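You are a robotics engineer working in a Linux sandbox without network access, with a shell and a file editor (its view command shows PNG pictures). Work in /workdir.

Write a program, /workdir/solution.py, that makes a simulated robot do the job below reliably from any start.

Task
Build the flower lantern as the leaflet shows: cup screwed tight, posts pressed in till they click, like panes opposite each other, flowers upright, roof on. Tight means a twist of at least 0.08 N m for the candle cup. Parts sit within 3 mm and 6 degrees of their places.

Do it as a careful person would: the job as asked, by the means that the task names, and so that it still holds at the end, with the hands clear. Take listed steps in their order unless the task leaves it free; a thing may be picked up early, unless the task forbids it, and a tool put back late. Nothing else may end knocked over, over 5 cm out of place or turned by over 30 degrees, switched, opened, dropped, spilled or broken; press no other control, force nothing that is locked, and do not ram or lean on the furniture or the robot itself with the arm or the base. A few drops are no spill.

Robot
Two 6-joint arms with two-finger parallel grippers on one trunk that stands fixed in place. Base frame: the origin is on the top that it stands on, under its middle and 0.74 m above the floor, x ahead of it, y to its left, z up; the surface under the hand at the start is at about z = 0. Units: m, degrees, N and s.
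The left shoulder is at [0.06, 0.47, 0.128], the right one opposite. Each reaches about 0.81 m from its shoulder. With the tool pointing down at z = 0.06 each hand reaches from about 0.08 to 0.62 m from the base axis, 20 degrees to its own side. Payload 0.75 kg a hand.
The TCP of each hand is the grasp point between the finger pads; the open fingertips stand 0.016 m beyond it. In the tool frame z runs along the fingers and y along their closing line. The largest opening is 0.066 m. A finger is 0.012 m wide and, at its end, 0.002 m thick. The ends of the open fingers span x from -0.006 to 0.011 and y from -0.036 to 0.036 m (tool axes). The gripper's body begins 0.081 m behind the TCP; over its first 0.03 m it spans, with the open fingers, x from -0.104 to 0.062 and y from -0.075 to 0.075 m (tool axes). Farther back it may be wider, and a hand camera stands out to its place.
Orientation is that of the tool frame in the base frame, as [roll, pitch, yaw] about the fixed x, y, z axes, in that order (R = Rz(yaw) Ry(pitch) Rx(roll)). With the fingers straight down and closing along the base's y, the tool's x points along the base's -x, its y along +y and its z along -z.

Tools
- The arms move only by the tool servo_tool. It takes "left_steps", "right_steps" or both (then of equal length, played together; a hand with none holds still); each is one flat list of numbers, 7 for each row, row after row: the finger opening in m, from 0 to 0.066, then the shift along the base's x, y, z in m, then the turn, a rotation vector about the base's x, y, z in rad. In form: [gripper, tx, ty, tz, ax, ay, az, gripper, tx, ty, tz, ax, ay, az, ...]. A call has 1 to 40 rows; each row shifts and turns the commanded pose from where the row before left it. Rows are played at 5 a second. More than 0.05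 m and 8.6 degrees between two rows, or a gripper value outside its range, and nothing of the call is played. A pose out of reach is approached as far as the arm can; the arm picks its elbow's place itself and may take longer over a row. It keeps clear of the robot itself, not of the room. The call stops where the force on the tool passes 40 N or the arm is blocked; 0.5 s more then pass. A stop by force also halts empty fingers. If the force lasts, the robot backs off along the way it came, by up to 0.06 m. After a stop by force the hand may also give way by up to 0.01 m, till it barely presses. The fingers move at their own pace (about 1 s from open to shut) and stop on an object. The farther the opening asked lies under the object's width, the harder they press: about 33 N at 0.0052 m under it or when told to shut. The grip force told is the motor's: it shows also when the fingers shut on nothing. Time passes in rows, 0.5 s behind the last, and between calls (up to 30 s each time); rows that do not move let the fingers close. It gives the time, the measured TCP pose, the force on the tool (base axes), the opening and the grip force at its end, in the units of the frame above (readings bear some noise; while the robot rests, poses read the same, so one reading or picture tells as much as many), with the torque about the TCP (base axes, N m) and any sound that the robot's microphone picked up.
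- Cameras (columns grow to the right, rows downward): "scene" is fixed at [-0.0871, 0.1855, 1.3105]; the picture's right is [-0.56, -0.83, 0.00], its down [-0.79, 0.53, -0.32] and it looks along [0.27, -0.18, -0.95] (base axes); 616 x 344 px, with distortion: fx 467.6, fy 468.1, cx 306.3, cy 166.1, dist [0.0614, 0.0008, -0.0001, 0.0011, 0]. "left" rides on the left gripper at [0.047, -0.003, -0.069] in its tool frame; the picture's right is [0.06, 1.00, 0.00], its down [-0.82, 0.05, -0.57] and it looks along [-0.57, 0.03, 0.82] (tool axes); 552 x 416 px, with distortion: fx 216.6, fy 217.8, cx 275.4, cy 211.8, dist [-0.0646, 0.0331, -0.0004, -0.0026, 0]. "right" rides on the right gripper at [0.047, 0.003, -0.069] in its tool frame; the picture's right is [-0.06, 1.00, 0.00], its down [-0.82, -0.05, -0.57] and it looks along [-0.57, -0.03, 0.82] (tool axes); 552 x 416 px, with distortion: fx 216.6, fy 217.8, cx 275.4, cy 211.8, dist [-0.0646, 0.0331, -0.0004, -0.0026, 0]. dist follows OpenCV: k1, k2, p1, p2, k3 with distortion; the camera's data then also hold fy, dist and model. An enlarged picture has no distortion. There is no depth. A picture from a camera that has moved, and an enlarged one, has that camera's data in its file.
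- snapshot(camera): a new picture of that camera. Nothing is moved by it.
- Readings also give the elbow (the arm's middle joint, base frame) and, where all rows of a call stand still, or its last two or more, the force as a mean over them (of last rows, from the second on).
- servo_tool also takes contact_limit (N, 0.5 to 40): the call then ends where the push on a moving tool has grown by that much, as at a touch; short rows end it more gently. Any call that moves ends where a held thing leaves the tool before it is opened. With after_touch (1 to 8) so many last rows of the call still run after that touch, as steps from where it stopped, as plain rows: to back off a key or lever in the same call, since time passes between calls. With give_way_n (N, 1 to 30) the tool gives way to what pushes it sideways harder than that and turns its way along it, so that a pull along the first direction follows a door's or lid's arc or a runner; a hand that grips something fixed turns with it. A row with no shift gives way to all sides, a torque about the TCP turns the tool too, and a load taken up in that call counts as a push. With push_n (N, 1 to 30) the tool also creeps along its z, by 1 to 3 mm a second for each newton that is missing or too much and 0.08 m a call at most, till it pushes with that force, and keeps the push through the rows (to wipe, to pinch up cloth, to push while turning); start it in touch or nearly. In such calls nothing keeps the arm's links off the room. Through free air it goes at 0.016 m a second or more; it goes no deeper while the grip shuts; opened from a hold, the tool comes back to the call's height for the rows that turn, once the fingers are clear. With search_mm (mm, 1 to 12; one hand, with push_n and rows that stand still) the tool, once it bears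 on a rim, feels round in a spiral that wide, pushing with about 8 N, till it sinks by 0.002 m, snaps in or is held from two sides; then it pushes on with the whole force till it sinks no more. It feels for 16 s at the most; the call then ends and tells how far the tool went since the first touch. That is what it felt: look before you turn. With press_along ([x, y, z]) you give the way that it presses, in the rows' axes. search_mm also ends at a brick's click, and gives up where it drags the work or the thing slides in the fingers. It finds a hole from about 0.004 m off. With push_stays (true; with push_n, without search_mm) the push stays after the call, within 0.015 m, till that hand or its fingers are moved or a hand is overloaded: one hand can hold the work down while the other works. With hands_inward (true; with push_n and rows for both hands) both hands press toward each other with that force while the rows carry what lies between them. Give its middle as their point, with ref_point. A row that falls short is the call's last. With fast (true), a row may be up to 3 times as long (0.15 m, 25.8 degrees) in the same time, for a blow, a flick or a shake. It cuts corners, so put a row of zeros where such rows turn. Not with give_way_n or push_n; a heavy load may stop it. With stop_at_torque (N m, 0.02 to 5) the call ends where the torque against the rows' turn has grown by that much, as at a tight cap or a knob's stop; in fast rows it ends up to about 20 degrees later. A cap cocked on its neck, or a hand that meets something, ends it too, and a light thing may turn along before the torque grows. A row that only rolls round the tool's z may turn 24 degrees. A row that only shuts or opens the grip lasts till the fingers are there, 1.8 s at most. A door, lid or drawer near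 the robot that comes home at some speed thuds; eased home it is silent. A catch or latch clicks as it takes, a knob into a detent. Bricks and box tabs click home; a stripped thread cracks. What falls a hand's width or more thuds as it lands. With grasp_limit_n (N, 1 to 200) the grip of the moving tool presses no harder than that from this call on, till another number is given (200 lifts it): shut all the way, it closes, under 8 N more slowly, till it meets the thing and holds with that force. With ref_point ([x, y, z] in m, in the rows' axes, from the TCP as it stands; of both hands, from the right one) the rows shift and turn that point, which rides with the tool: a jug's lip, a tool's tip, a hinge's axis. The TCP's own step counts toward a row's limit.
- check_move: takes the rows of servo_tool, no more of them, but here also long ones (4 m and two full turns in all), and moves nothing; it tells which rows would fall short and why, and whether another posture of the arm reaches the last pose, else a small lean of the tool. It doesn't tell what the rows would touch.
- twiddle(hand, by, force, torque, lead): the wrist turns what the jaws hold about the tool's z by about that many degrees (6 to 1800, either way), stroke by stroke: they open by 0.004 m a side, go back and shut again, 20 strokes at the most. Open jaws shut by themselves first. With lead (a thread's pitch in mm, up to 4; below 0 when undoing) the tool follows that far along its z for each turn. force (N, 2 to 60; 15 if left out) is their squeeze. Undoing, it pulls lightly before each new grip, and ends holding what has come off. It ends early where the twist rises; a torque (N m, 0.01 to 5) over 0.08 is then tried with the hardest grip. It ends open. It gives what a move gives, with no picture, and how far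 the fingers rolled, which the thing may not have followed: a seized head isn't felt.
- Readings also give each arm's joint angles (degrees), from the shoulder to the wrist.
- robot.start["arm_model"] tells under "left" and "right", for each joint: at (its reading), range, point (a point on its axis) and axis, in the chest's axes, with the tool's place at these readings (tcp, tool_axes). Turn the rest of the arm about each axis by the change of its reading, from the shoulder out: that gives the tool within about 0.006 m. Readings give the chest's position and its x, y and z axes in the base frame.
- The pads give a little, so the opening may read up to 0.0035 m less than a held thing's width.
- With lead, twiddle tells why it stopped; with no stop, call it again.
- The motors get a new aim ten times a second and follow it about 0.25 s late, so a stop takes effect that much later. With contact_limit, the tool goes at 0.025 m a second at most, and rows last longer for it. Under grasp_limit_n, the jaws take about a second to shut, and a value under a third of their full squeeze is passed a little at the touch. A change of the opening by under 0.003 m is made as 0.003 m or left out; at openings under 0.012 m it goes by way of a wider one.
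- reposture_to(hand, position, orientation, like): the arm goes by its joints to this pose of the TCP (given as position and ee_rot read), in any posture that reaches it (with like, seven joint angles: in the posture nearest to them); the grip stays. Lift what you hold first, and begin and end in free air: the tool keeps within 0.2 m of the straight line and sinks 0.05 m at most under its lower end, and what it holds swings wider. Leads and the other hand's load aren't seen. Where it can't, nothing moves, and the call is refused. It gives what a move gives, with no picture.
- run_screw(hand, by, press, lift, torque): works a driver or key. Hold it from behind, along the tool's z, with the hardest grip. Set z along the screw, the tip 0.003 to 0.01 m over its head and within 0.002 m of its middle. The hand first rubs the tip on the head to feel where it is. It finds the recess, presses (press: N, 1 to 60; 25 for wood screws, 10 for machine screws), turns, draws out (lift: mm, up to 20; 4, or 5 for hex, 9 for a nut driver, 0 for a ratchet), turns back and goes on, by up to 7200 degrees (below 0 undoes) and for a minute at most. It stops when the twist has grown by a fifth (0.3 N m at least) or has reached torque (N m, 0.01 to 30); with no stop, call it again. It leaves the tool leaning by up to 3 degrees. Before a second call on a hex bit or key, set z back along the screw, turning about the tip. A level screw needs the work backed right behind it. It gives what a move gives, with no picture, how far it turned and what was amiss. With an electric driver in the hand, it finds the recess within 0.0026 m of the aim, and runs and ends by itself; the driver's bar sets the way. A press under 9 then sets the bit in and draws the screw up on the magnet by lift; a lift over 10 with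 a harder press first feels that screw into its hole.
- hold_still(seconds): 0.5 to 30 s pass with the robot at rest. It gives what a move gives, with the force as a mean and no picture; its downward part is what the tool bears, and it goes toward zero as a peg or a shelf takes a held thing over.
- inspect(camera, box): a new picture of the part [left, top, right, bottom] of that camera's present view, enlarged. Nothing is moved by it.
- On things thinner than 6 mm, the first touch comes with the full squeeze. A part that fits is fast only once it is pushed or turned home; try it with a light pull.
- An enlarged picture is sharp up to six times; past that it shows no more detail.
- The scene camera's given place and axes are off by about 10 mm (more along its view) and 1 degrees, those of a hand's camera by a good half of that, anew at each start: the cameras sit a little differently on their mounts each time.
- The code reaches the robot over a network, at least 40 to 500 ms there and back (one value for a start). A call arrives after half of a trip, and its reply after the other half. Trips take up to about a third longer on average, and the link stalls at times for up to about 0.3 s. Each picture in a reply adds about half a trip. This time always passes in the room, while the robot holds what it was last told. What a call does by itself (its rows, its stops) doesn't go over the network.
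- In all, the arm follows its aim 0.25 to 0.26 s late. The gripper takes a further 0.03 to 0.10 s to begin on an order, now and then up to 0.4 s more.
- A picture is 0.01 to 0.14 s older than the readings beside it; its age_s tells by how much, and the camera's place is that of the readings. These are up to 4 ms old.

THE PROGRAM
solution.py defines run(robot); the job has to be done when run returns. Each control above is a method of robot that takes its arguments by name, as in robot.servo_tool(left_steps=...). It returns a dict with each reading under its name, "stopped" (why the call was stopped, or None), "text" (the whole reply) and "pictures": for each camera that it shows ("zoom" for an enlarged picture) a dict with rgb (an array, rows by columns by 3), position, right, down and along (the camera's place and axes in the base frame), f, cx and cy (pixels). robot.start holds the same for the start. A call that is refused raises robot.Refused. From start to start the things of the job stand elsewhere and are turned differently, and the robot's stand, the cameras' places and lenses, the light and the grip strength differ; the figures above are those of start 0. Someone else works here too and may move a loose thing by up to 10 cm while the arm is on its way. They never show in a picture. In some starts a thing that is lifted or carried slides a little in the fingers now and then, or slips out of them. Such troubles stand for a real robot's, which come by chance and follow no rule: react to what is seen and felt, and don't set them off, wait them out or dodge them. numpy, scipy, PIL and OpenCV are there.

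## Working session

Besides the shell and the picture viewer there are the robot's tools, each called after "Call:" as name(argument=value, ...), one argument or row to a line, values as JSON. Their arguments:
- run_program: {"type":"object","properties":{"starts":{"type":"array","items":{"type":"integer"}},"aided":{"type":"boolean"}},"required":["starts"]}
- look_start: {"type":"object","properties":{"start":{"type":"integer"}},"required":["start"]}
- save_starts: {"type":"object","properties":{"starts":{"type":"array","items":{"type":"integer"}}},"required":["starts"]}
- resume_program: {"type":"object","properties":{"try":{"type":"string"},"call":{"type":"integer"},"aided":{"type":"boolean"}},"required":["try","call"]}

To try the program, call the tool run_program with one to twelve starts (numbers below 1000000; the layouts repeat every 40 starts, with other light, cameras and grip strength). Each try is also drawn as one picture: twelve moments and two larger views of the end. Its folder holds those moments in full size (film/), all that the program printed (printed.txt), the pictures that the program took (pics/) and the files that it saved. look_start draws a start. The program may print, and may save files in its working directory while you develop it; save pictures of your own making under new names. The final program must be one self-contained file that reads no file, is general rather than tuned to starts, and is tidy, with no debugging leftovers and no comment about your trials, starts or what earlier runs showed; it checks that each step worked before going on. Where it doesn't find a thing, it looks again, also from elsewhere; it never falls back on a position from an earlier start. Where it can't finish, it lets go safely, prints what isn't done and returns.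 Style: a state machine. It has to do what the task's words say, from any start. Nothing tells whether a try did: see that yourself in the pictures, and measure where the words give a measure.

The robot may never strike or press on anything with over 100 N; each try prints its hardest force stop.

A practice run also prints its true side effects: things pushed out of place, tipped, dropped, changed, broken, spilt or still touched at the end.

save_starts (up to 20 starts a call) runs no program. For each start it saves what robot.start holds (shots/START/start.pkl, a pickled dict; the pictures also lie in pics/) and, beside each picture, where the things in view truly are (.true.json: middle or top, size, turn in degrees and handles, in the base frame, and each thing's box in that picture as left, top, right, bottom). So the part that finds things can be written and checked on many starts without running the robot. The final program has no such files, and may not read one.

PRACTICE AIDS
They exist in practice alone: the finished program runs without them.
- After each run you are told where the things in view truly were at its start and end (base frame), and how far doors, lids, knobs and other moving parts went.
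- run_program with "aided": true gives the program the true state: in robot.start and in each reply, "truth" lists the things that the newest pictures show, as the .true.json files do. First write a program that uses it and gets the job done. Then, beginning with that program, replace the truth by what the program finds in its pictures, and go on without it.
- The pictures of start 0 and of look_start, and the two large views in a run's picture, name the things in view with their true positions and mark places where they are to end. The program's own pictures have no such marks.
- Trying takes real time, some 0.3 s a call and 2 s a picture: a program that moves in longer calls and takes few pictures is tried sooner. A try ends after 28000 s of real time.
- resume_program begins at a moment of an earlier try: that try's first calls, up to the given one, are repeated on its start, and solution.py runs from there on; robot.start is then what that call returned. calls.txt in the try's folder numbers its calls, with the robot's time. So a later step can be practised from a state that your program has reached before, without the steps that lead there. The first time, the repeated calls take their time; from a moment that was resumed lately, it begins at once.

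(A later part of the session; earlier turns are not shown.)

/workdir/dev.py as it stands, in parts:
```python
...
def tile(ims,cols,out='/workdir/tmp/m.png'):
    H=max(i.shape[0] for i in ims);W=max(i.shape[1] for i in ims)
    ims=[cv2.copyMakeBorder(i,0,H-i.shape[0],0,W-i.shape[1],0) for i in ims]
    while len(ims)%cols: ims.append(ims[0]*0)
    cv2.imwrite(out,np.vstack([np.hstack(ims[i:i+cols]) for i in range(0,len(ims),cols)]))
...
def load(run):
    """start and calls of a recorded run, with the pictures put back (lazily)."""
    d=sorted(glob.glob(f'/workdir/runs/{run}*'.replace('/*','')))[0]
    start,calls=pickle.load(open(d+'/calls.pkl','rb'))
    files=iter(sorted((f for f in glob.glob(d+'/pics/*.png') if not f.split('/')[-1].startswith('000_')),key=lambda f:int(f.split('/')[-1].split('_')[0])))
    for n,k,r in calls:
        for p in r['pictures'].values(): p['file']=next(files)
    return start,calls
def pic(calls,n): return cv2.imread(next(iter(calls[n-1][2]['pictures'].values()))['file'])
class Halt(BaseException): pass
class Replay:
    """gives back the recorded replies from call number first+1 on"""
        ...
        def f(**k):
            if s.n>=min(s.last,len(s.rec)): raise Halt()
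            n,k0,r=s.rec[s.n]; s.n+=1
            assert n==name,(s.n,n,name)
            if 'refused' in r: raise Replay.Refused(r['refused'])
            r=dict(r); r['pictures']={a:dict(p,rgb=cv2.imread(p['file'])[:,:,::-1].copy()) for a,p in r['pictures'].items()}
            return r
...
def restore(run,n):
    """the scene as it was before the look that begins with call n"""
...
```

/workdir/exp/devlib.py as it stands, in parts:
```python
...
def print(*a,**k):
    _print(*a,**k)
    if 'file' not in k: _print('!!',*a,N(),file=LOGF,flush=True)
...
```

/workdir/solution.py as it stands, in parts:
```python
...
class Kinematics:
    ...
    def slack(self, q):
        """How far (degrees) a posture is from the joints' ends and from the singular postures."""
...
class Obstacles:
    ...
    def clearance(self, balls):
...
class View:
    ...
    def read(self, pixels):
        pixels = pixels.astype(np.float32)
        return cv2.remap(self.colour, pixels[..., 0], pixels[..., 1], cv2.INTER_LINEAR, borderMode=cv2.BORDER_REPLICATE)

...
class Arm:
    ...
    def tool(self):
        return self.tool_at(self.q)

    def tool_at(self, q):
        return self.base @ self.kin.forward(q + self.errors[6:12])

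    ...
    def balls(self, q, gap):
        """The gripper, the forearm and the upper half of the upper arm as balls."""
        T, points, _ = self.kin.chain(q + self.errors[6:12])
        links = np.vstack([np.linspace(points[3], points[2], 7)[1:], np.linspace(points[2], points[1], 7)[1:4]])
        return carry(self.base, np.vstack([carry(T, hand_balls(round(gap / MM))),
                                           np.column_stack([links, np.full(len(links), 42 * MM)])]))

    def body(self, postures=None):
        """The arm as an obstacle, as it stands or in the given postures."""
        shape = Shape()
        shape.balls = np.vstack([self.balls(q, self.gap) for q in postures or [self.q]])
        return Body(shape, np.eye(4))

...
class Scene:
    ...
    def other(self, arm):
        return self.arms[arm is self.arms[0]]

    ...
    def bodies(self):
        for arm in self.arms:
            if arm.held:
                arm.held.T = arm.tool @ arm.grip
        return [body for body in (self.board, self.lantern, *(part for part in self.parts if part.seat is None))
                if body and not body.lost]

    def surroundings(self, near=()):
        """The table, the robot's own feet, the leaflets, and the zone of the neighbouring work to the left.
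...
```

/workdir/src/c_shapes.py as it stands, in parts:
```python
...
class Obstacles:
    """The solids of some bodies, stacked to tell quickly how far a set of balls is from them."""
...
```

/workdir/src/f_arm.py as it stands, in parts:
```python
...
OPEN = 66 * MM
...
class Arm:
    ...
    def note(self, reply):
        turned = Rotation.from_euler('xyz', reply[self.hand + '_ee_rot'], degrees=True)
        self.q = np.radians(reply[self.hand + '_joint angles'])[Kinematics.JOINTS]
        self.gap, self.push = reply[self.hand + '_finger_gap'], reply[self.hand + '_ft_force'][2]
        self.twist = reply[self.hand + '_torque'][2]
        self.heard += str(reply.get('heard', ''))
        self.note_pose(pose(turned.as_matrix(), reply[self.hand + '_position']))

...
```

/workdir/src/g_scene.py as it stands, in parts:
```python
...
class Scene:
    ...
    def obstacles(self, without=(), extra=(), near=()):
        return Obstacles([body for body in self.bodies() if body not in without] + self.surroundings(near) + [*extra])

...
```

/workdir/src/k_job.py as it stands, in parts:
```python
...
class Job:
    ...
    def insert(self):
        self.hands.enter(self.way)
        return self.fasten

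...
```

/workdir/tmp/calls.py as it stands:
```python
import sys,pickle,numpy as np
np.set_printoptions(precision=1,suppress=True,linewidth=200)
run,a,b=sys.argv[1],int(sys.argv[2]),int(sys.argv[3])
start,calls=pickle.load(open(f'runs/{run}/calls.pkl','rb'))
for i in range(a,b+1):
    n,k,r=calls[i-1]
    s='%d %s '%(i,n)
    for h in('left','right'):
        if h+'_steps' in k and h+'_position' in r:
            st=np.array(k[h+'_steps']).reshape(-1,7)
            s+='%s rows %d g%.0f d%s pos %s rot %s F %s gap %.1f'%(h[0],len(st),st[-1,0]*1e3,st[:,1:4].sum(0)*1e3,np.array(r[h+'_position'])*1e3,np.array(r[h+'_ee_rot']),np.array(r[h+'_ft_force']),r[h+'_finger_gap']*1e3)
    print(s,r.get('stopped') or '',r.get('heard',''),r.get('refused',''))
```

```bash
cd /workdir && cat > tmp/z1.py <<'E'
import sys; sys.path.insert(0,'/workdir')
from dev import *
s,c=load('018_start25')
g=lambda im:((im/255.)**0.6*255).astype(np.uint8)
ims=[cv2.flip(g(pic(c,n)),-1) for n in (521,523,623,625)]
print([i.shape for i in ims],[c[n-1][1] for n in (521,523,623,625)])
tile(ims,2)
E
python tmp/z1.py; python tmp/calls.py 018_start25 504 519
```

```text
[(417, 552, 3), (417, 552, 3), (417, 552, 3), (417, 552, 3)] [{'camera': 'right', 'box': [123, 75, 452, 323]}, {'camera': 'left', 'box': [190, 80, 361, 209]}, {'camera': 'right', 'box': [126, 73, 448, 316]}, {'camera': 'left', 'box': [160, 65, 369, 222]}]
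504 servo_tool r rows 1 g0 d[ 0.  -0.5 -0.1] pos [364.  -95.6 272.7] rot [-178.4  -11.3   88. ] F [1.4 2.  1.8] gap 1.9   
505 servo_tool r rows 1 g0 d[-0.9 -0.5 -3.2] pos [364.9 -95.8 268.2] rot [-178.7  -11.6   88. ] F [6.1 6.1 9.9] gap 2.2   
506 servo_tool r rows 1 g0 d[-1.7 -0.1 -3.2] pos [365.  -97.1 265.4] rot [-178.8  -11.7   88.2] F [4.7 4.3 3.9] gap 2.2   
507 servo_tool r rows 1 g0 d[-1.8  1.3 -3.1] pos [364.4 -96.4 257.9] rot [-178.4  -11.4   88. ] F [6.7 6.9 5.3] gap 2.2   
508 servo_tool r rows 1 g0 d[-1.2  0.6 -3.1] pos [364.1 -96.5 257.1] rot [-178.5  -11.6   87.8] F [7.6 6.9 7.9] gap 2.2   
509 servo_tool r rows 1 g0 d[-0.9  0.8 -3.1] pos [363.3 -97.1 256.8] rot [-178.9  -11.9   87.8] F [ 6.5  4.6 10.4] gap 2.2   
510 servo_tool r rows 1 g0 d[-0.   1.6 -2.9] pos [363.5 -97.3 256.7] rot [-179.2  -12.1   87.8] F [5.4 2.7 9.9] gap 2.2   
511 servo_tool r rows 5 g0 d[ 0.1  3.5 -2. ] pos [363.5 -97.1 256.7] rot [-179.4  -12.1   87.8] F [-0.5 -4.6  7.6] gap 2.2   
512 servo_tool r rows 5 g0 d[-0.2 -7.   0. ] pos [362.4 -97.6 256.4] rot [-179.6  -12.5   87.9] F [ 5.7  4.8 11. ] gap 2.2   
513 servo_tool r rows 5 g0 d[ 0.2  9.5 -0. ] pos [363.7 -96.6 256.6] rot [-179.5  -12.1   87.7] F [ -7.  -13.5  -0.2] gap 2.2   
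514 servo_tool r rows 5 g0 d[ -0.3 -12.    0. ] pos [360.6 -98.2 256.2] rot [-179.4  -12.7   88.1] F [ 7.   6.7 10.1] gap 2.2   
515 servo_tool r rows 5 g0 d[ 0.4 14.5 -0. ] pos [364.5 -94.6 257.2] rot [-179.3  -12.1   88. ] F [ -7.9 -12.7   1.4] gap 2.2   
516 servo_tool r rows 5 g0 d[ -0.4 -17.    0. ] pos [360.4 -99.5 255.6] rot [-179.3  -12.8   88.2] F [6.7 7.4 9.8] gap 2.2   
517 servo_tool r rows 1 g0 d[ 0.2  8.5 -0. ] pos [361.4 -98.8 255.8] rot [-179.2  -12.5   88. ] F [-5.1 -8.8 -1.6] gap 2.2   
518 servo_tool r rows 1 g0 d[ 5.6 -5.   5.3] pos [361.9 -98.3 256.8] rot [-178.5  -11.5   88.2] F [-7.2 -7.4 -6.7] gap 2.2   
519 servo_tool r rows 2 g0 d[ 1.9  3.1 21.7] pos [364.7 -95.5 278.4] rot [-178.6  -11.7   88.2] F [-8.3 -8.3 -6.8] gap 2.2   
```

View /workdir/tmp/m.png

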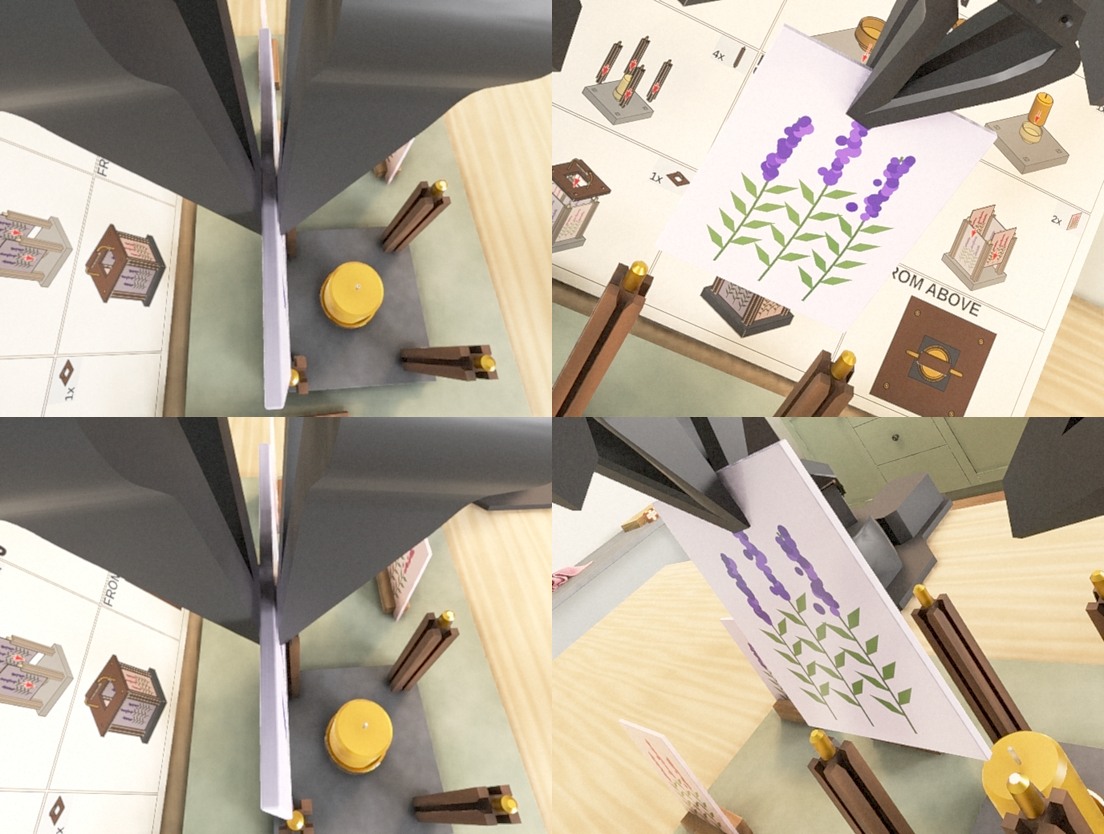

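```bash
cd /workdir && for s in 0 10; do echo ==== $s; awk '/== fetch.*post/{exit} 1' runs/018_start$s/log.txt | grep -v "calib\|measure\|LOW" | cut -c1-260 | head -60; done; for s in 1 3 25 8 10; do awk '/== fetch/{k=$4; if(k=="lavender"||k=="heather")k="pane"; n=0} /^> insert/{i=1} i&&/  sink/{print k, $3; i=0}' runs/018_start$s/log.txt; done | sort | uniq -c
```

```text
==== 0
> survey #2 t 1.6
survey [294.6, -13.6, 0.0, 0.0, 0.0, -12.0] [7, 7] lhhl
   found roof #46 [385.71 150.83  10.91] tilt 0 sup 0.95/586 score 1.41
   found candle #46 [175.36 214.57  17.49] tilt 89 sup 0.95/134 score 1.35
   found cup #46 [451.89 321.5   -3.72] tilt 4 sup 0.86/70 score 1.32
   found cup #53 [450.73 321.04   0.35] tilt 4 sup 0.83/817 score 1.29
== fetch #53 cup left direct cost 2.1 tilt 0 short 0
!! Setback in "fetch": the cup is not where it was #57
> recover #57 t 139.3
> search #62 t 145.9
   found cup #68 [541.24 324.36  -0.57] tilt 11 sup 0.94/63 score 1.40
   found cup #75 None
!! Setback in "choose": the cup is not to be seen #75
> recover #75 t 184.7
> search #79 t 192.2
   found cup #85 [548.43 319.28  -1.53] tilt 7 sup 0.93/38 score 1.39
   found cup #92 [547.08 322.07  -0.37] tilt 0 sup 0.79/800 score 1.23
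== fetch #92 cup left direct cost 1.0 tilt 0 short 0
   picked #102 gap 44.7 grip 33.5
> carry #103 t 250.2
   hover #105 True  (0)
> insert #109 t 263.9
   hover #121 False -1.6,0.1,12.8|-1 1.7,-2.1,13.0|1 (12)
   sink #125 False 0.3,-1.4,8.7|6 0.4,-1.4,8.7|7 0.4,-1.4,8.7|3 0.4,-1.4,8.7|10 (4)
   rub #131 True 0.4,-1.4,8.7|11 0.5,-1.3,8.7|5 0.6,-1.3,8.7|8 0.5,-1.3,8.7|9 -0.2,-0.1,7.8|2 -1.8,0.9,3.6|2 (6)
   sink #131 True  (0)
> screw #131 t 288.2
   sink #133 False -1.7,0.9,3.6|14 0.0,0.4,3.3|16 (2)
   stroke #148 False z 3.1 push 2.8 twist 0.01 gap 44.7
   stroke #169 False z 2.2 push 2.0 twist 0.0 gap 44.5
   stroke #189 False z 1.2 push 9.2 twist 0.06 gap 44.7
   stroke #209 True z 0.4 push 0.0 twist -0.19 gap 44.7
   twist 0.21
> check #218 t 495.1
RESULT cup #225 [0.1, 0.3, 0.5, 0.4, -0.0, -2.1]
!! The cup is in place. #225
!! Setback in "choose": the left arm finds no free way #227
> recover #227 t 508.3
!! Setback in "choose": the left arm finds no free way #232
> recover #232 t 513.9
!! Setback in "choose": the left arm finds no free way #237
> recover #237 t 519.5
!! Setback in "choose": the left arm finds no free way #242
> recover #242 t 525.0
!! Setback in "choose": the left arm finds no free way #247
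> recover #247 t 530.5
!! Setback in "choose": the left arm finds no free way #252
> recover #252 t 536.0
!! Setback in "choose": the left arm finds no free way #257
> recover #257 t 541.7
!! Setback in "choose": the left arm finds no free way #262
> recover #262 t 547.5
!! Setback in "choose": the left arm finds no free way #267
> recover #267 t 553.0
!! Setback in "choose": the left arm finds no free way #272
> give_up #272 t 558.8
!! While giving up: the left arm finds no free way #275
!! Not done: candle, post, post, post, post, lavender pane, lavender pane, heather pane, heather pane, roof #277
cpu 46 wall 507
==== 10
> survey #2 t 1.6
survey [310.4, -69.2, 0.0, 0.0, 0.0, 4.0] [7, 7] lhhl
   found roof #46 [362.55 118.69  10.8 ] tilt 0 sup 0.93/614 score 1.39
   found candle #46 [200.86  24.87  11.7 ] tilt 1 sup 0.93/147 score 1.39
   found cup #46 [206.71 287.67  -1.83] tilt 5 sup 0.80/180 score 1.26
   found cup #54 [208.1  287.57  -0.14] tilt 0 sup 0.79/848 score 1.25
== fetch #54 cup left rest cost 2.5 tilt 15 short 0
   picked #62 gap 44.9 grip 27.6
> carry #63 t 153.4
!! Setback in "carry": the left arm finds no free way #65
> recover #65 t 167.6
> carry #68 t 171.1
!! Setback in "carry": the left arm finds no free way #70
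> recover #70 t 185.3
> carry #73 t 188.6
!! Setback in "carry": the left arm finds no free way #75
> recover #75 t 207.3
> carry #78 t 210.6
!! Setback in "carry": the left arm finds no free way #80
> recover #80 t 226.4
> carry #83 t 229.7
   hover #87 True 0.6,0.9,9.1|0 (1)
   hover #92 True -0.3,0.7,10.4|-1 (1)
> set_down #96 t 251.5
   sink #103 False -0.8,1.4,7.2|0 0.8,0.5,6.2|1 1.6,1.0,3.5|2 1.0,0.3,1.1|1 0.3,0.5,-0.1|5 0.5,0.4,-0.1|10 0.5,0.3,-0.3|16 (7)
== fetch #106 cup left rest cost 0.9 tilt 0 short 0
   picked #115 gap 44.4 grip 28.2
> carry #116 t 287.2
   hover #120 True -0.2,-0.5,10.1|-0 (1)
> set_down #124 t 304.8
   sink #131 False 1.4,-1.8,9.9|-2 1.1,0.2,7.1|0 1.5,0.7,5.5|2 -0.2,0.7,1.7|1 -0.6,0.1,-0.5|8 -0.6,0.1,-0.4|8 -0.3,0.3,-0.6|15 (7)
== fetch #134 cup right direct cost 0.9 tilt 0 short 0
   picked #144 gap 44.7 grip 27.7
> carry #145 t 342.4
   hover #147 True  (0)
> insert #151 t 352.4
   hover #160 True 0.6,-1.4,10.6|-1 0.2,0.1,10.7|-2 (9)
   sink #165 True -1.0,1.1,9.9|0 -3.7,0.3,9.4|2 -2.3,-0.1,8.4|3 -0.6,0.4,7.0|5 0.5,1.1,3.5|8 (5)
> screw #165 t 364.9
   sink #167 False 0.5,1.1,3.5|14 0.4,1.0,3.5|18 (2)
   stroke #189 False z 3.8 push -0.3 twist 0.06 gap 44.4
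   stroke #211 False z 3.0 push 0.8 twist 0.05 gap 44.4
   stroke #231 False z 2.1 push 0.0 twist -0.02 gap 44.4
   stroke #246 True z 1.2 push 0.6 twist -0.1 gap 44.4
   twist 0.21
> check #251 t 591.0
RESULT cup #258 [0.1, -0.2, 0.9, 0.4, -0.7, -13.9]
!! The cup is in place. #258
   found candle #266 [201.29  25.3   11.47] tilt 1 sup 0.75/603 score 1.21
   wick 1.19
   wick 0.00
== fetch #266 candle right direct cost 0.0 tilt 0 short 0
   picked #280 gap 36.8 grip 28.6
> carry #281 t 652.4
   hover #284 True 1.7,0.0,25.6|0 (1)
> insert #288 t 662.0
   hover #291 True -0.8,-2.2,18.6|-2 -0.4,-0.4,20.2|-4 (3)
   sink #300 True 0.5,-0.4,20.7|-2 0.9,1.7,22.2|-1 0.0,2.0,22.0|2 -1.1,1.3,19.6|2 -1.0,-0.6,16.1|2 0.2,0.1,14.5|2 0.2,-1.0,11.6|6 0.0,-1.1,11.2|9 -0.5,-1.1,5.6|3 (9)
> lower #300 t 672.9
   sink #304 False -0.4,-0.9,1.6|6 -0.3,-0.8,0.3|14 -0.2,-0.8,0.2|14 -0.1,-0.6,0.1|20 (4)
      5 candle True
      2 cup False
      3 cup True
     16 pane False
      5 pane True
      4 post False
     16 post True
      2 roof True
```

```bash
cd /workdir && cat tmp/rep.py; cat src/b_kinematics.py; sed -n '/^class Obstacles/,$p' src/c_shapes.py; cat src/i_finder.py
```

```text
import sys,os,shutil,runpy,cProfile,pstats; sys.path.insert(0,'/workdir')
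import dev
os.makedirs('/tmp/rep',exist_ok=True); os.chdir('/tmp/rep')
g=runpy.run_path('/workdir/solution.py'); p=cProfile.Profile()
try: p.runcall(g['run'],dev.Replay(sys.argv[1]))
except BaseException as e: print(repr(e))
shutil.copy('states.pkl',dev.glob.glob(f'/workdir/runs/{sys.argv[1]}*')[0])
pstats.Stats(p).sort_stats('cumtime').print_stats(28)

# ---------------------------------------------------------------- arm kinematics

def _about_y(a):
    c, s = np.cos(a), np.sin(a)
    return np.array([[c, 0, s], [0, 1, 0], [-s, 0, c]])


def _about_z(a):
    c, s = np.cos(a), np.sin(a)
    return np.array([[c, -s, 0], [s, c, 0], [0, 0, 1]])


class Kinematics:
    """One arm's six joints (radians), with the link lengths that the robot tells."""

    JOINTS = [0, 1, 3, 4, 5, 6]

    def __init__(self, start, hand):
        model = start['arm_model'][hand]
        points, axes = np.array(model['point']), np.array(model['axis'])
        self.sense = np.sign(axes[0][2])
        self.shoulder = np.round(points[1] + start['chest position'], 3)
        self.upper = norm(points[3] - points[1])
        self.fore = norm(points[5] - points[3])
        self.hand = norm(model['tcp'] - points[5])
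        link = points[3] - points[1]
        outward = np.cross(axes[1], EZ)
        self.bend = np.arctan2(link @ outward, link[2]) - model['at'][1] * DEG
        self.limits = np.array(model['range'])[self.JOINTS] * DEG

    def chain(self, q):
        """The tool's pose, and a point and the axis of every joint."""
        R1 = _about_z(self.sense * q[0])
        elbow = self.shoulder + R1 @ _about_y(q[1] + self.bend)[:, 2] * self.upper
        R3 = R1 @ _about_y(q[1] + q[2])
        wrist = elbow + R3[:, 2] * self.fore
        R4 = R3 @ _about_z(self.sense * q[3])
        R6 = R4 @ _about_y(q[4]) @ _about_z(self.sense * q[5])
        points = np.array([self.shoulder, self.shoulder, elbow, wrist, wrist, wrist])
        axes = np.array([self.sense * EZ, R1[:, 1], R1[:, 1], self.sense * R3[:, 2], R4[:, 1], self.sense * R6[:, 2]])
        return pose(R6, wrist + R6[:, 2] * self.hand), points, axes

    def forward(self, q):
        return self.chain(q)[0]

    def jacobian(self, q):
        """Shift of the TCP and turn of the tool, in base axes, for each joint."""
        T, points, axes = self.chain(q)
        return np.vstack([np.cross(axes, T[:3, 3] - points).T, axes.T])

    def inverse(self, T):
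        """Joint angles with the elbow up and the wrist bent down, or None out of reach."""
        w = T[:3, 3] - T[:3, 2] * self.hand - self.shoulder
        reach = norm(w)
        cosine = (reach ** 2 - self.upper ** 2 - self.fore ** 2) / (2 * self.upper * self.fore)
        if abs(cosine) >= 1:
            return None
        knee = np.arccos(cosine)
        lean = np.arctan2(np.hypot(w[0], w[1]), w[2]) - np.arctan2(self.fore * np.sin(knee),
                                                                   self.upper + self.fore * cosine)
        swing = np.arctan2(w[1], w[0])
        W = (_about_z(swing) @ _about_y(lean + knee)).T @ T[:3, :3]
        return np.array([self.sense * swing, lean - self.bend, knee + self.bend,
                         self.sense * np.arctan2(W[1, 2], W[0, 2]), np.arccos(np.clip(W[2, 2], -1, 1)),
                         self.sense * np.arctan2(W[2, 1], -W[2, 0])])

    def slack(self, q):
        """How far (degrees) a posture is from the joints' ends and from the singular postures."""
        if q is None:
            return -90.0
        ends = np.minimum(q - self.limits[:, 0], self.limits[:, 1] - q).min()
        return min(ends, q[2] - self.bend - 8 * DEG, q[4] - 10 * DEG, 125 * DEG - abs(q[3]),
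                   164 * DEG - q[2], 130 * DEG - abs(q[0])) / DEG

class Obstacles:
    """The solids of some bodies, stacked to tell quickly how far a set of balls is from them."""

    def __init__(self, bodies):
        frames, halves, rounded, balls = [], [], [], [np.zeros((0, 4))]
        for body in bodies:
            for centre, half in body.shape.boxes:
                frames.append(inv(body.T @ shift(*centre)))
                halves.append(half)
                rounded.append(False)
            for a, b, radius in body.shape.rods:
                frames.append(inv(body.T @ shift(*(a + b) / 2) @ align(EZ, b - a)))
                halves.append((radius, radius, norm(b - a) / 2))
                rounded.append(True)
            balls.append(carry(body.T, body.shape.balls))
        self.frames, self.halves = np.reshape(frames, (-1, 4, 4)), np.reshape(halves, (-1, 3, 1))
        self.rounded, self.balls = np.array(rounded, bool), np.vstack(balls)

    def clearance(self, balls):
        local = np.abs(self.frames[:, :3, :3] @ balls[:, :3].T + self.frames[:, :3, 3:])
        local[self.rounded, 0] = np.hypot(local[self.rounded, 0], local[self.rounded, 1])
        local[self.rounded, 1] = 0
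        beyond = local - self.halves
        distance = np.sqrt((np.maximum(beyond, 0) ** 2).sum(1)) + np.minimum(beyond.max(1), 0)
        between = cdist(self.balls[:, :3], balls[:, :3]) - self.balls[:, 3:]
        return float((np.vstack([distance, between]) - balls[:, 3]).min())



# ---------------------------------------------------------------- finding things

class Finder:
    """Finds the board and the parts: by their colour first, and then exactly by their edges."""

    # For the left arm, and mirrored for the right one: the point looked at, the camera's place and its roll.
    LOOKOUTS = [(mm(120, 220, 0), mm(200, 320, 370), 30), (mm(150, 120, 0), mm(300, 200, 350), 0),
                (mm(300, 0, 0), mm(360, 220, 340), -30), (mm(300, 0, 0), mm(200, 200, 360), 30),
                (mm(300, 200, 0), mm(150, 240, 330), 0), (mm(460, 250, 0), mm(360, 280, 380), 0),
                (mm(320, 250, 0), mm(240, 300, 380), 0)]
    FINGER_OPENINGS = {2: 45 * MM, 3: 25 * MM, 4: OPEN, 6: OPEN}    # lookouts with an enlarged picture of the fingers
    CELL = 5 * MM
    GRID = np.stack(np.meshgrid(np.arange(-0.06, 0.7, CELL), np.arange(-0.62, 0.62, CELL), indexing='ij'), -1)

    def __init__(self, scene, planner):
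        self.scene, self.planner = scene, planner

    def lookouts(self, arm, attempt=0):
        """Postures high over the table from which all of an arm's side is seen; other ones for each attempt."""
        side = np.sign(arm.kin.shoulder[1])
        aside = mm(-15, 25, -10) * (0, 1, -1)[attempt % 3]
        for target, place, roll in self.LOOKOUTS:
            target, sight = target * (1, side, 1), (target - place - aside) * (1, side, 1)
            yield target, arm.joints(self.planner.aim_camera(arm, target, sight, norm(sight), roll * side))

    def tour(self, arm, attempt):
        """Takes a picture at each lookout, and finds the camera's mount from the fingers that they show."""
        shots, fingers = [], []
        for k, (_, q) in enumerate(self.lookouts(arm, attempt)):
            arm.opening = OPEN
            arm.follow([q])
            shots.append((arm, arm.picture(), arm.q, arm.gap))
            fingers.append(shots[-1][1::2])
            if k in self.FINGER_OPENINGS:
                if self.FINGER_OPENINGS[k] != OPEN:
                    arm.set_fingers(self.FINGER_OPENINGS[k])
                height, width = shots[-1][1]['rgb'].shape[:2]
                fingers.append((arm.picture([width / 4, height * 0.36, width * 3 / 4, height * 0.86]), arm.gap))
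        arm.follow([self.planner.home(arm)])
        eye = Body(None, arm.told_mount, spread(5 * MM, 0.6))
        Fit([(View(picture, eye), Body(finger_shape(gap), np.eye(4))) for picture, gap in fingers], [eye], tries=3000)
        arm.seen_mount = eye.T
        return shots

    def colour_map(self, views, colour, height):
        """How well each cell of the grid has a colour, at a height over the table."""
        points = np.column_stack([self.GRID.reshape(-1, 2), np.full(self.GRID[..., 0].size, height)])
        hiders = self.scene.bodies()
        total, count = np.zeros(len(points)), np.zeros(len(points))
        for view in views:
            shown = view.shows(points, hiders) & (unit(points - view.eye.T[:3, 3])[:, 2] < -0.5)
            total[shown] += colour.likeness(view.colours(points[shown]))
            count += shown
        return (total / (count + 0.3)).reshape(self.GRID.shape[:2])

    def spots(self, likeness, radius):
        """The middles of the three fullest patches of a colour map."""
        cells = radius / self.CELL
        fullness, found = cv2.GaussianBlur(likeness, (0, 0), 0.5 * cells), []
        while len(found) < 3 and fullness.max() > 0.05:
            middle = self.GRID[np.unravel_index(fullness.argmax(), fullness.shape)]
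            for _ in range(5):
                near = np.linalg.norm(self.GRID - middle, axis=2) < 1.3 * radius
                middle = np.average(self.GRID[near], axis=0, weights=likeness[near] ** 2 + 1e-9)
            fullness[near] = 0
            fullness[np.unravel_index(fullness.argmax(), fullness.shape)] = 0
            found.append(middle)
        return found

    def guess_board(self, views):
        """The plinth is the grey patch in front of the robot, and the felt lies round it."""
        in_front = (np.abs(self.GRID - (0.32, 0)) < (0.2, 0.3)).all(2)
        spots = self.spots(self.colour_map(views, GREY, PLINTH_TOP) * in_front, 65 * MM)
        if not spots:
            raise Trouble('the plinth is not seen')
        felt = self.colour_map(views, GREEN, BOARD_TOP)
        poses = [shift(*spots[0]) @ turn(EZ, about) for about in range(-30, 31)]
        return max(poses, key=lambda T: felt[(np.abs((self.GRID - T[:2, 3]) @ T[:2, :2]) < BOARD_HALF).all(2)].sum())

    def survey(self, attempt):
        """Finds the board with all that is stored on it and calibrates the arms.  Gives the views taken."""
        scene = self.scene
        scene.board, scene.lantern, scene.parts = None, None, []
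        for arm in scene.arms:
            arm.forget()
            arm.follow([self.planner.home(arm)])
        shots = [shot for arm in scene.arms for shot in self.tour(arm, attempt)]

        def views():
            return (arm.view(picture, arm.eye(q), gap) for arm, picture, q, gap in shots)

        T = self.guess_board(list(views()))
        scene.board, scene.lantern = Body(board_shape(), T), Body(plinth_shape(), T, scene.CREEP)
        scene.parts = [Part(POST, 'post', T @ shift(*place, BOARD_TOP)) for place in RACK_PLACES]
        scene.parts += [Part(PANE, 'pane', T @ shift(*place, BOARD_TOP)) for place in STAND_PLACES]
        scene.parts += [Part(ROOF, 'roof'), Part(CANDLE, 'candle'), Part(CUP, 'cup')]
        for arm in scene.arms:
            trials = [(scene.try_calibration(view), view) for view in views() if view.eye.arm is arm]
            scene.calibrate([max(trials, key=lambda trial: trial[0])[1]], tries=10000)
        for view in views():
            scene.calibrate([view], tries=4000)
        calibrated = list(views())
        for arm in scene.arms:
            arm.sightings = []
        for view in calibrated:
            scene.calibrate([view])
        if min(len(arm.sightings) for arm in scene.arms) < 5:
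            raise Trouble('the board is not seen well enough')
        self.name_panes(calibrated)
        scene.leaflets = self.find_leaflets(calibrated)
        return calibrated

    def name_panes(self, views):
        """The two bluer panes are the lavender ones."""
        def warmth(pane):
            points = apply(pane.T, mm(*itertools.product([0], range(-36, 37, 4), range(40, 105, 4))))
            hiders = [body for body in self.scene.bodies() if body is not pane]
            facing = [view for view in views if abs(unit(points.mean(0) - view.eye.T[:3, 3]) @ pane.T[:3, 0]) > 0.2]
            colours = np.vstack([np.zeros((0, 3))] + [view.colours(points)[view.shows(points, hiders)] for view in facing])
            if len(colours) < 100:
                raise Trouble('a pane is not seen')
            return colours[:, 1:].mean()

        for rank, pane in enumerate(sorted((part for part in self.scene.parts if part.kind is PANE), key=warmth)):
            pane.name = 'lavender pane' if rank < 2 else 'heather pane'

    def find_leaflets(self, views):
        """The white patches behind the board, with the wall behind them."""
        board = self.scene.board.T
        behind = (self.GRID - board[:2, 3]) @ board[:2, 0] > BOARD_HALF[0] + 8 * MM
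        white = ((self.colour_map(views, WHITE, 0) > 0.35) & behind).astype(np.uint8)
        white = cv2.morphologyEx(white, cv2.MORPH_OPEN, np.ones((3, 9), np.uint8)) > 0
        if not white[:, np.abs(self.GRID[0, :, 1] - board[1, 3]) < 0.1].any():
            raise Trouble('the leaflet is not seen')
        foot = self.GRID[white][:, 0].min()
        columns = (white & (self.GRID[..., 0] < foot + 70 * MM)).any(0)
        labels, count = label(binary_closing(np.pad(columns, 12), np.ones(12))[12:-12])
        leaflets = [leaflet_body(foot + 0.12, -1, 1)]
        for k in range(1, count + 1):
            cells = self.GRID[white & (labels == k)]
            (front, right), left = cells.min(0) - 8 * MM, cells[:, 1].max() + 8 * MM
            leaflets.append(leaflet_body(front, min(right, left - 0.44) if right < board[1, 3] else right, left))
        return leaflets

    def resting_poses(self, kind, spot):
        """The ways in which a part can lie with its middle over a spot."""
        on_board = (np.abs(apply(inv(self.scene.board.T), (*spot, 0))[:2]) < BOARD_HALF).all()
        tilts, step = {CUP: ((0, 35, 80), 45), CANDLE: ((0, 90), 30), POST: ((0, 90), 20), PANE: ((90,), 20),
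                       ROOF: ((0,), 15)}[kind]
        for tilt in tilts:
            for about in range(0, 360 if tilt else max(kind.symmetry, step), step):
                T = turn(EZ, about) @ turn(EY, tilt) @ shift(z=-kind.height / 2)
                yield moved(T, (*spot, on_board * BOARD_TOP - kind.outline(T)[:, 2].min()))

    def wick_evidence(self, T, views):
        """Positive if the top face of a candle at this pose has a pale wick in it, negative if it is seen bare."""
        ring = np.array([(turn(EZ, about) @ shift(1))[:3, 3] for about in range(0, 360, 15)])
        face = apply(T, ring * 12 * MM + mm(0, 0, 55.5))
        middle = apply(T, np.vstack([ring * radius * MM + mm(0, 0, 57.5) for radius in (0, 0.7, 1.4, 2.1, 2.8)]))
        evidence = []
        for view in views:
            sight = view.eye.T[:3, 3] - face.mean(0)
            if unit(sight) @ T[:3, 2] > 0.3 and view.focal[0] / norm(sight) > 2 / MM and view.shows(middle).all():
                evidence.append(0.7 - np.sort(view.colours(middle)[:, 2])[3] / np.median(view.colours(face)[:, 2]))
        return sum(evidence)

    def best_fit(self, part, poses, views):
        """The best of the fits that begin at some poses, or None if none shows the part's edges and colour."""
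        kind, best = part.kind, None
        middle = shift(z=kind.height / 2)
        doubt = spread_about(middle, spread(5.5 * MM, np.array([3, 3, 7]) if kind is ROOF else 10))
        inside = 0.7 * kind.outline(inv(middle))
        for T in poses:
            place = (T @ middle)[None, :3, 3]
            near = sorted((view for view in views if view.shows(place)[0]),
                          key=lambda view: norm(view.eye.T[:3, 3] - place) / view.focal[0])[:4]
            seen = self.scene.measure(part, near, doubt, T, tries=1000)
            if seen.count > 20 and seen.support > 0.55:
                points = apply(seen.T @ middle, inside)
                colours = np.vstack([view.colours(points)[view.shows(points)] for view in near])
                fill = kind.colour.likeness(colours).mean()
                seen.score = seen.support + min(fill, 0.4) + 0.06 * (seen.T[2, 2] > 0.98)
                if fill > 0.2 and (best is None or seen.score > best.score):
                    best = seen
        return best

    def find(self, body, views):
        """Looks for a lost thing anywhere in some calibrated views."""
        if body is self.scene.lantern:
            return self.find_lantern(views)
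        kind = body.kind
        radius = np.linalg.norm(kind.balls[:, :3] - EZ * kind.height / 2, axis=1).max()
        poses = [T for T in (body.T, body.store) if T is not None]
        for height in mm(25, 45) if kind is CANDLE else mm(22):
            for spot in self.spots(self.colour_map(views, kind.colour, height), 0.8 * radius):
                poses += self.resting_poses(kind, spot)
        seen = self.best_fit(body, poses, views)
        if seen:
            body.T, body.cov, body.lost = seen.T, spread(2 * MM, 3), False
            body.stored = body.examined = False

    def find_lantern(self, views):
        lantern = self.scene.lantern
        spots = [lantern.T[:2, 3], *self.spots(self.colour_map(views, GREY, PLINTH_TOP), 65 * MM)]
        doubt = spread(mm(10, 10, 0.02), np.array([0.01, 0.01, 7]))
        fits = [self.scene.measure(lantern, views, doubt, pose(lantern.T[:3, :3], (*spot, 0)) @ turn(EZ, about))
                for spot in spots for about in range(-45, 45, 15)]
        best = max(fits, key=lambda seen: seen.support * (seen.count > 100))
        if best.support > 0.6 and best.count > 100:
            lantern.T, lantern.lost = best.T, False
            self.scene.jolt()

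    def examine(self, part, views):
        """Settles how a part lies, from close views."""
        part.lost = True
        self.find(part, views)
        self.scene.insist()
        if part.kind is CANDLE:
            flipped = part.T @ shift(z=55 * MM) @ turn(EX, 180)
            evidence = self.wick_evidence(part.T, views) - self.wick_evidence(flipped, views)
            if abs(evidence) < 0.1:
                raise Trouble('the wick is not seen')
            part.T = part.T if evidence > 0 else flipped
        if part.kind in (CUP, CANDLE) and part.T[2, 2] < 0.98:
            part.T = pose(frame(part.T[:3, 2], np.cross(EZ, part.T[:3, 2])), part.T[:3, 3])
        part.examined = True
```

```bash
cd /workdir && cat > tmp/rt.py <<'E'
import sys,os,shutil,types; sys.path.insert(0,'/workdir')
import dev
os.makedirs('/tmp/rep',exist_ok=True); os.chdir('/tmp/rep')
g={}; exec(compile(open(f'/workdir/runs/{sys.argv[1]}/solution.py').read(),'s','exec'),g)
np=g['np']; P=g['Planner']; f=P.route
def route(s,arm,goal,near=()):
    r=f(s,arm,goal,near)
    if r is None:
        sc=s.scene; print('FAIL',g['N'](),arm.hand,np.degrees(arm.q),np.degrees(goal),'slack',arm.kin.slack(arm.q),arm.kin.slack(goal))
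        print(arm.tool[:3,3],arm.tool_at(goal)[:3,3])
        for q in(arm.q,goal):
            b=arm.balls(q,arm.gap)
            if arm.held: b=np.vstack([b,g['carry'](arm.tool_at(q)@arm.grip,arm.held.kind.balls)])
            print([(getattr(o,'name','x'),round(g['Obstacles']([o]).clearance(b)*1e3)) for o in [x for x in sc.bodies() if x is not arm.held]+sc.surroundings(near)+[sc.other(arm).body()]])
        raise dev.Halt()
    return r
P.route=route
try: g['run'](dev.Replay(sys.argv[1]))
except dev.Halt: pass
E
export OMP_NUM_THREADS=1; python tmp/rt.py 018_start0 & python tmp/rt.py 018_start10; wait
```

```text
FAIL #64 left [ 38.12 -18.74 149.34  21.52  44.55 113.66] [ 71.84  42.31  61.14  14.4   72.2  102.08] slack 14.664534206190467 27.68652046396022
[0.2  0.29 0.04] [ 0.21 -0.08  0.05]
[('x', 17), ('x', 279), ('post', 14), ('post', 37), ('post', 65), ('post', 106), ('lavender pane', 458), ('heather pane', 439), ('heather pane', 579), ('lavender pane', 564), ('roof', 129), ('candle', 218), ('x', 10), ('x', 380), ('x', 288), ('x', 291), ('x', 392)]
[('x', 12), ('x', 18), ('post', 105), ('post', 140), ('post', 176), ('post', 219), ('lavender pane', 114), ('heather pane', 52), ('heather pane', 207), ('lavender pane', 177), ('roof', 94), ('candle', 32), ('x', 23), ('x', 336), ('x', 220), ('x', 443), ('x', 87)]
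Setback in "fetch": the cup is not where it was
Setback in "choose": the cup is not to be seen
The cup is in place.
FAIL #226 left [66.02 43.81 47.37 -3.17 86.63 25.07] [ 84.91  26.34  84.89 -12.05 104.56 158.48] slack 26.193168262923727 16.51756906840991
[ 0.3  -0.02  0.1 ] [0.13 0.15 0.11]
[('x', 74), ('x', 30), ('post', 127), ('post', 175), ('post', 216), ('post', 237), ('lavender pane', 82), ('heather pane', 68), ('heather pane', 187), ('lavender pane', 175), ('roof', 105), ('candle', 186), ('x', 27), ('x', 318), ('x', 203), ('x', 459), ('x', 243)]
[('x', 80), ('x', 116), ('post', 179), ('post', 209), ('post', 246), ('post', 290), ('lavender pane', 247), ('heather pane', 176), ('heather pane', 325), ('lavender pane', 259), ('roof', 161), ('candle', 83), ('x', 36), ('x', 480), ('x', 362), ('x', 507), ('x', 323)]
```

```bash
cd /workdir && cat > tmp/rt2.py <<'E'
import sys,os,shutil,types,pickle; sys.path.insert(0,'/workdir')
from dev import *
import time
def state(run,n,at):
    sc,args=restore(run,n)
    s,c=load(run)
    for a in sc.arms:
        r=[x[2] for x in c[:at] if 'left_position' in x[2]][-1]; a.note(r)
    return sc
S=pickle.load(open('runs/018_start0/states.pkl','rb')); print(sorted(S)[-3:])
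sc=state('018_start0',222,226)
sc.leaflets=[]
arm=sc.arms[0]; goal=np.radians([84.91,26.34,84.89,-12.05,104.56,158.48])
ob=Obstacles(sc.surroundings()[:1])
for t in np.linspace(0,1,11):
    q=arm.q+(goal-arm.q)*t; b=arm.balls(q,OPEN); cl=[ob.clearance(x[None]) for x in b]; k=np.argmin(cl)
    print(t.round(1),round(cl[k]*1e3),k,len(b),b[k],np.round(np.array(cl[-9:])*1e3))
t=time.time(); O=sc.obstacles()
for i in range(200): O.clearance(arm.balls(arm.q,OPEN))
print((time.time()-t)/200)
E
OMP_NUM_THREADS=1 python tmp/rt2.py
```

```text
[173, 193, 221]
0.0 27 93 94 [0.12  0.375 0.216 0.042] [200. 189. 186. 193. 207. 176. 126.  76.  27.]
0.1 28 93 94 [0.115 0.376 0.219 0.042] [182. 173. 174. 183. 201. 177. 126.  77.  28.]
0.2 30 93 94 [0.11  0.377 0.223 0.042] [165. 159. 162. 174. 195. 178. 127.  78.  30.]
0.3 32 93 94 [0.106 0.378 0.227 0.042] [148. 144. 151. 166. 190. 179. 129.  79.  32.]
0.4 34 93 94 [0.101 0.38  0.23  0.042] [131. 130. 140. 160. 187. 180. 130.  81.  34.]
0.5 36 93 94 [0.097 0.382 0.234 0.042] [115. 118. 131. 154. 184. 181. 132.  83.  36.]
0.6 39 93 94 [0.093 0.385 0.237 0.042] [100. 106. 124. 150. 182. 183. 133.  85.  39.]
0.7 41 93 94 [0.089 0.387 0.24  0.042] [ 85.  96. 117. 147. 182. 185. 135.  87.  41.]
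0.8 44 93 94 [0.085 0.39  0.243 0.042] [ 72.  87. 113. 146. 183. 186. 137.  89.  44.]
0.9 46 93 94 [0.081 0.393 0.246 0.042] [ 60.  81. 110. 146. 185. 188. 139.  91.  46.]
1.0 36 9 94 [0.112 0.025 0.265 0.044] [ 51.  76. 109. 147. 188. 190. 141.  93.  49.]
0.0001791965961456299
```

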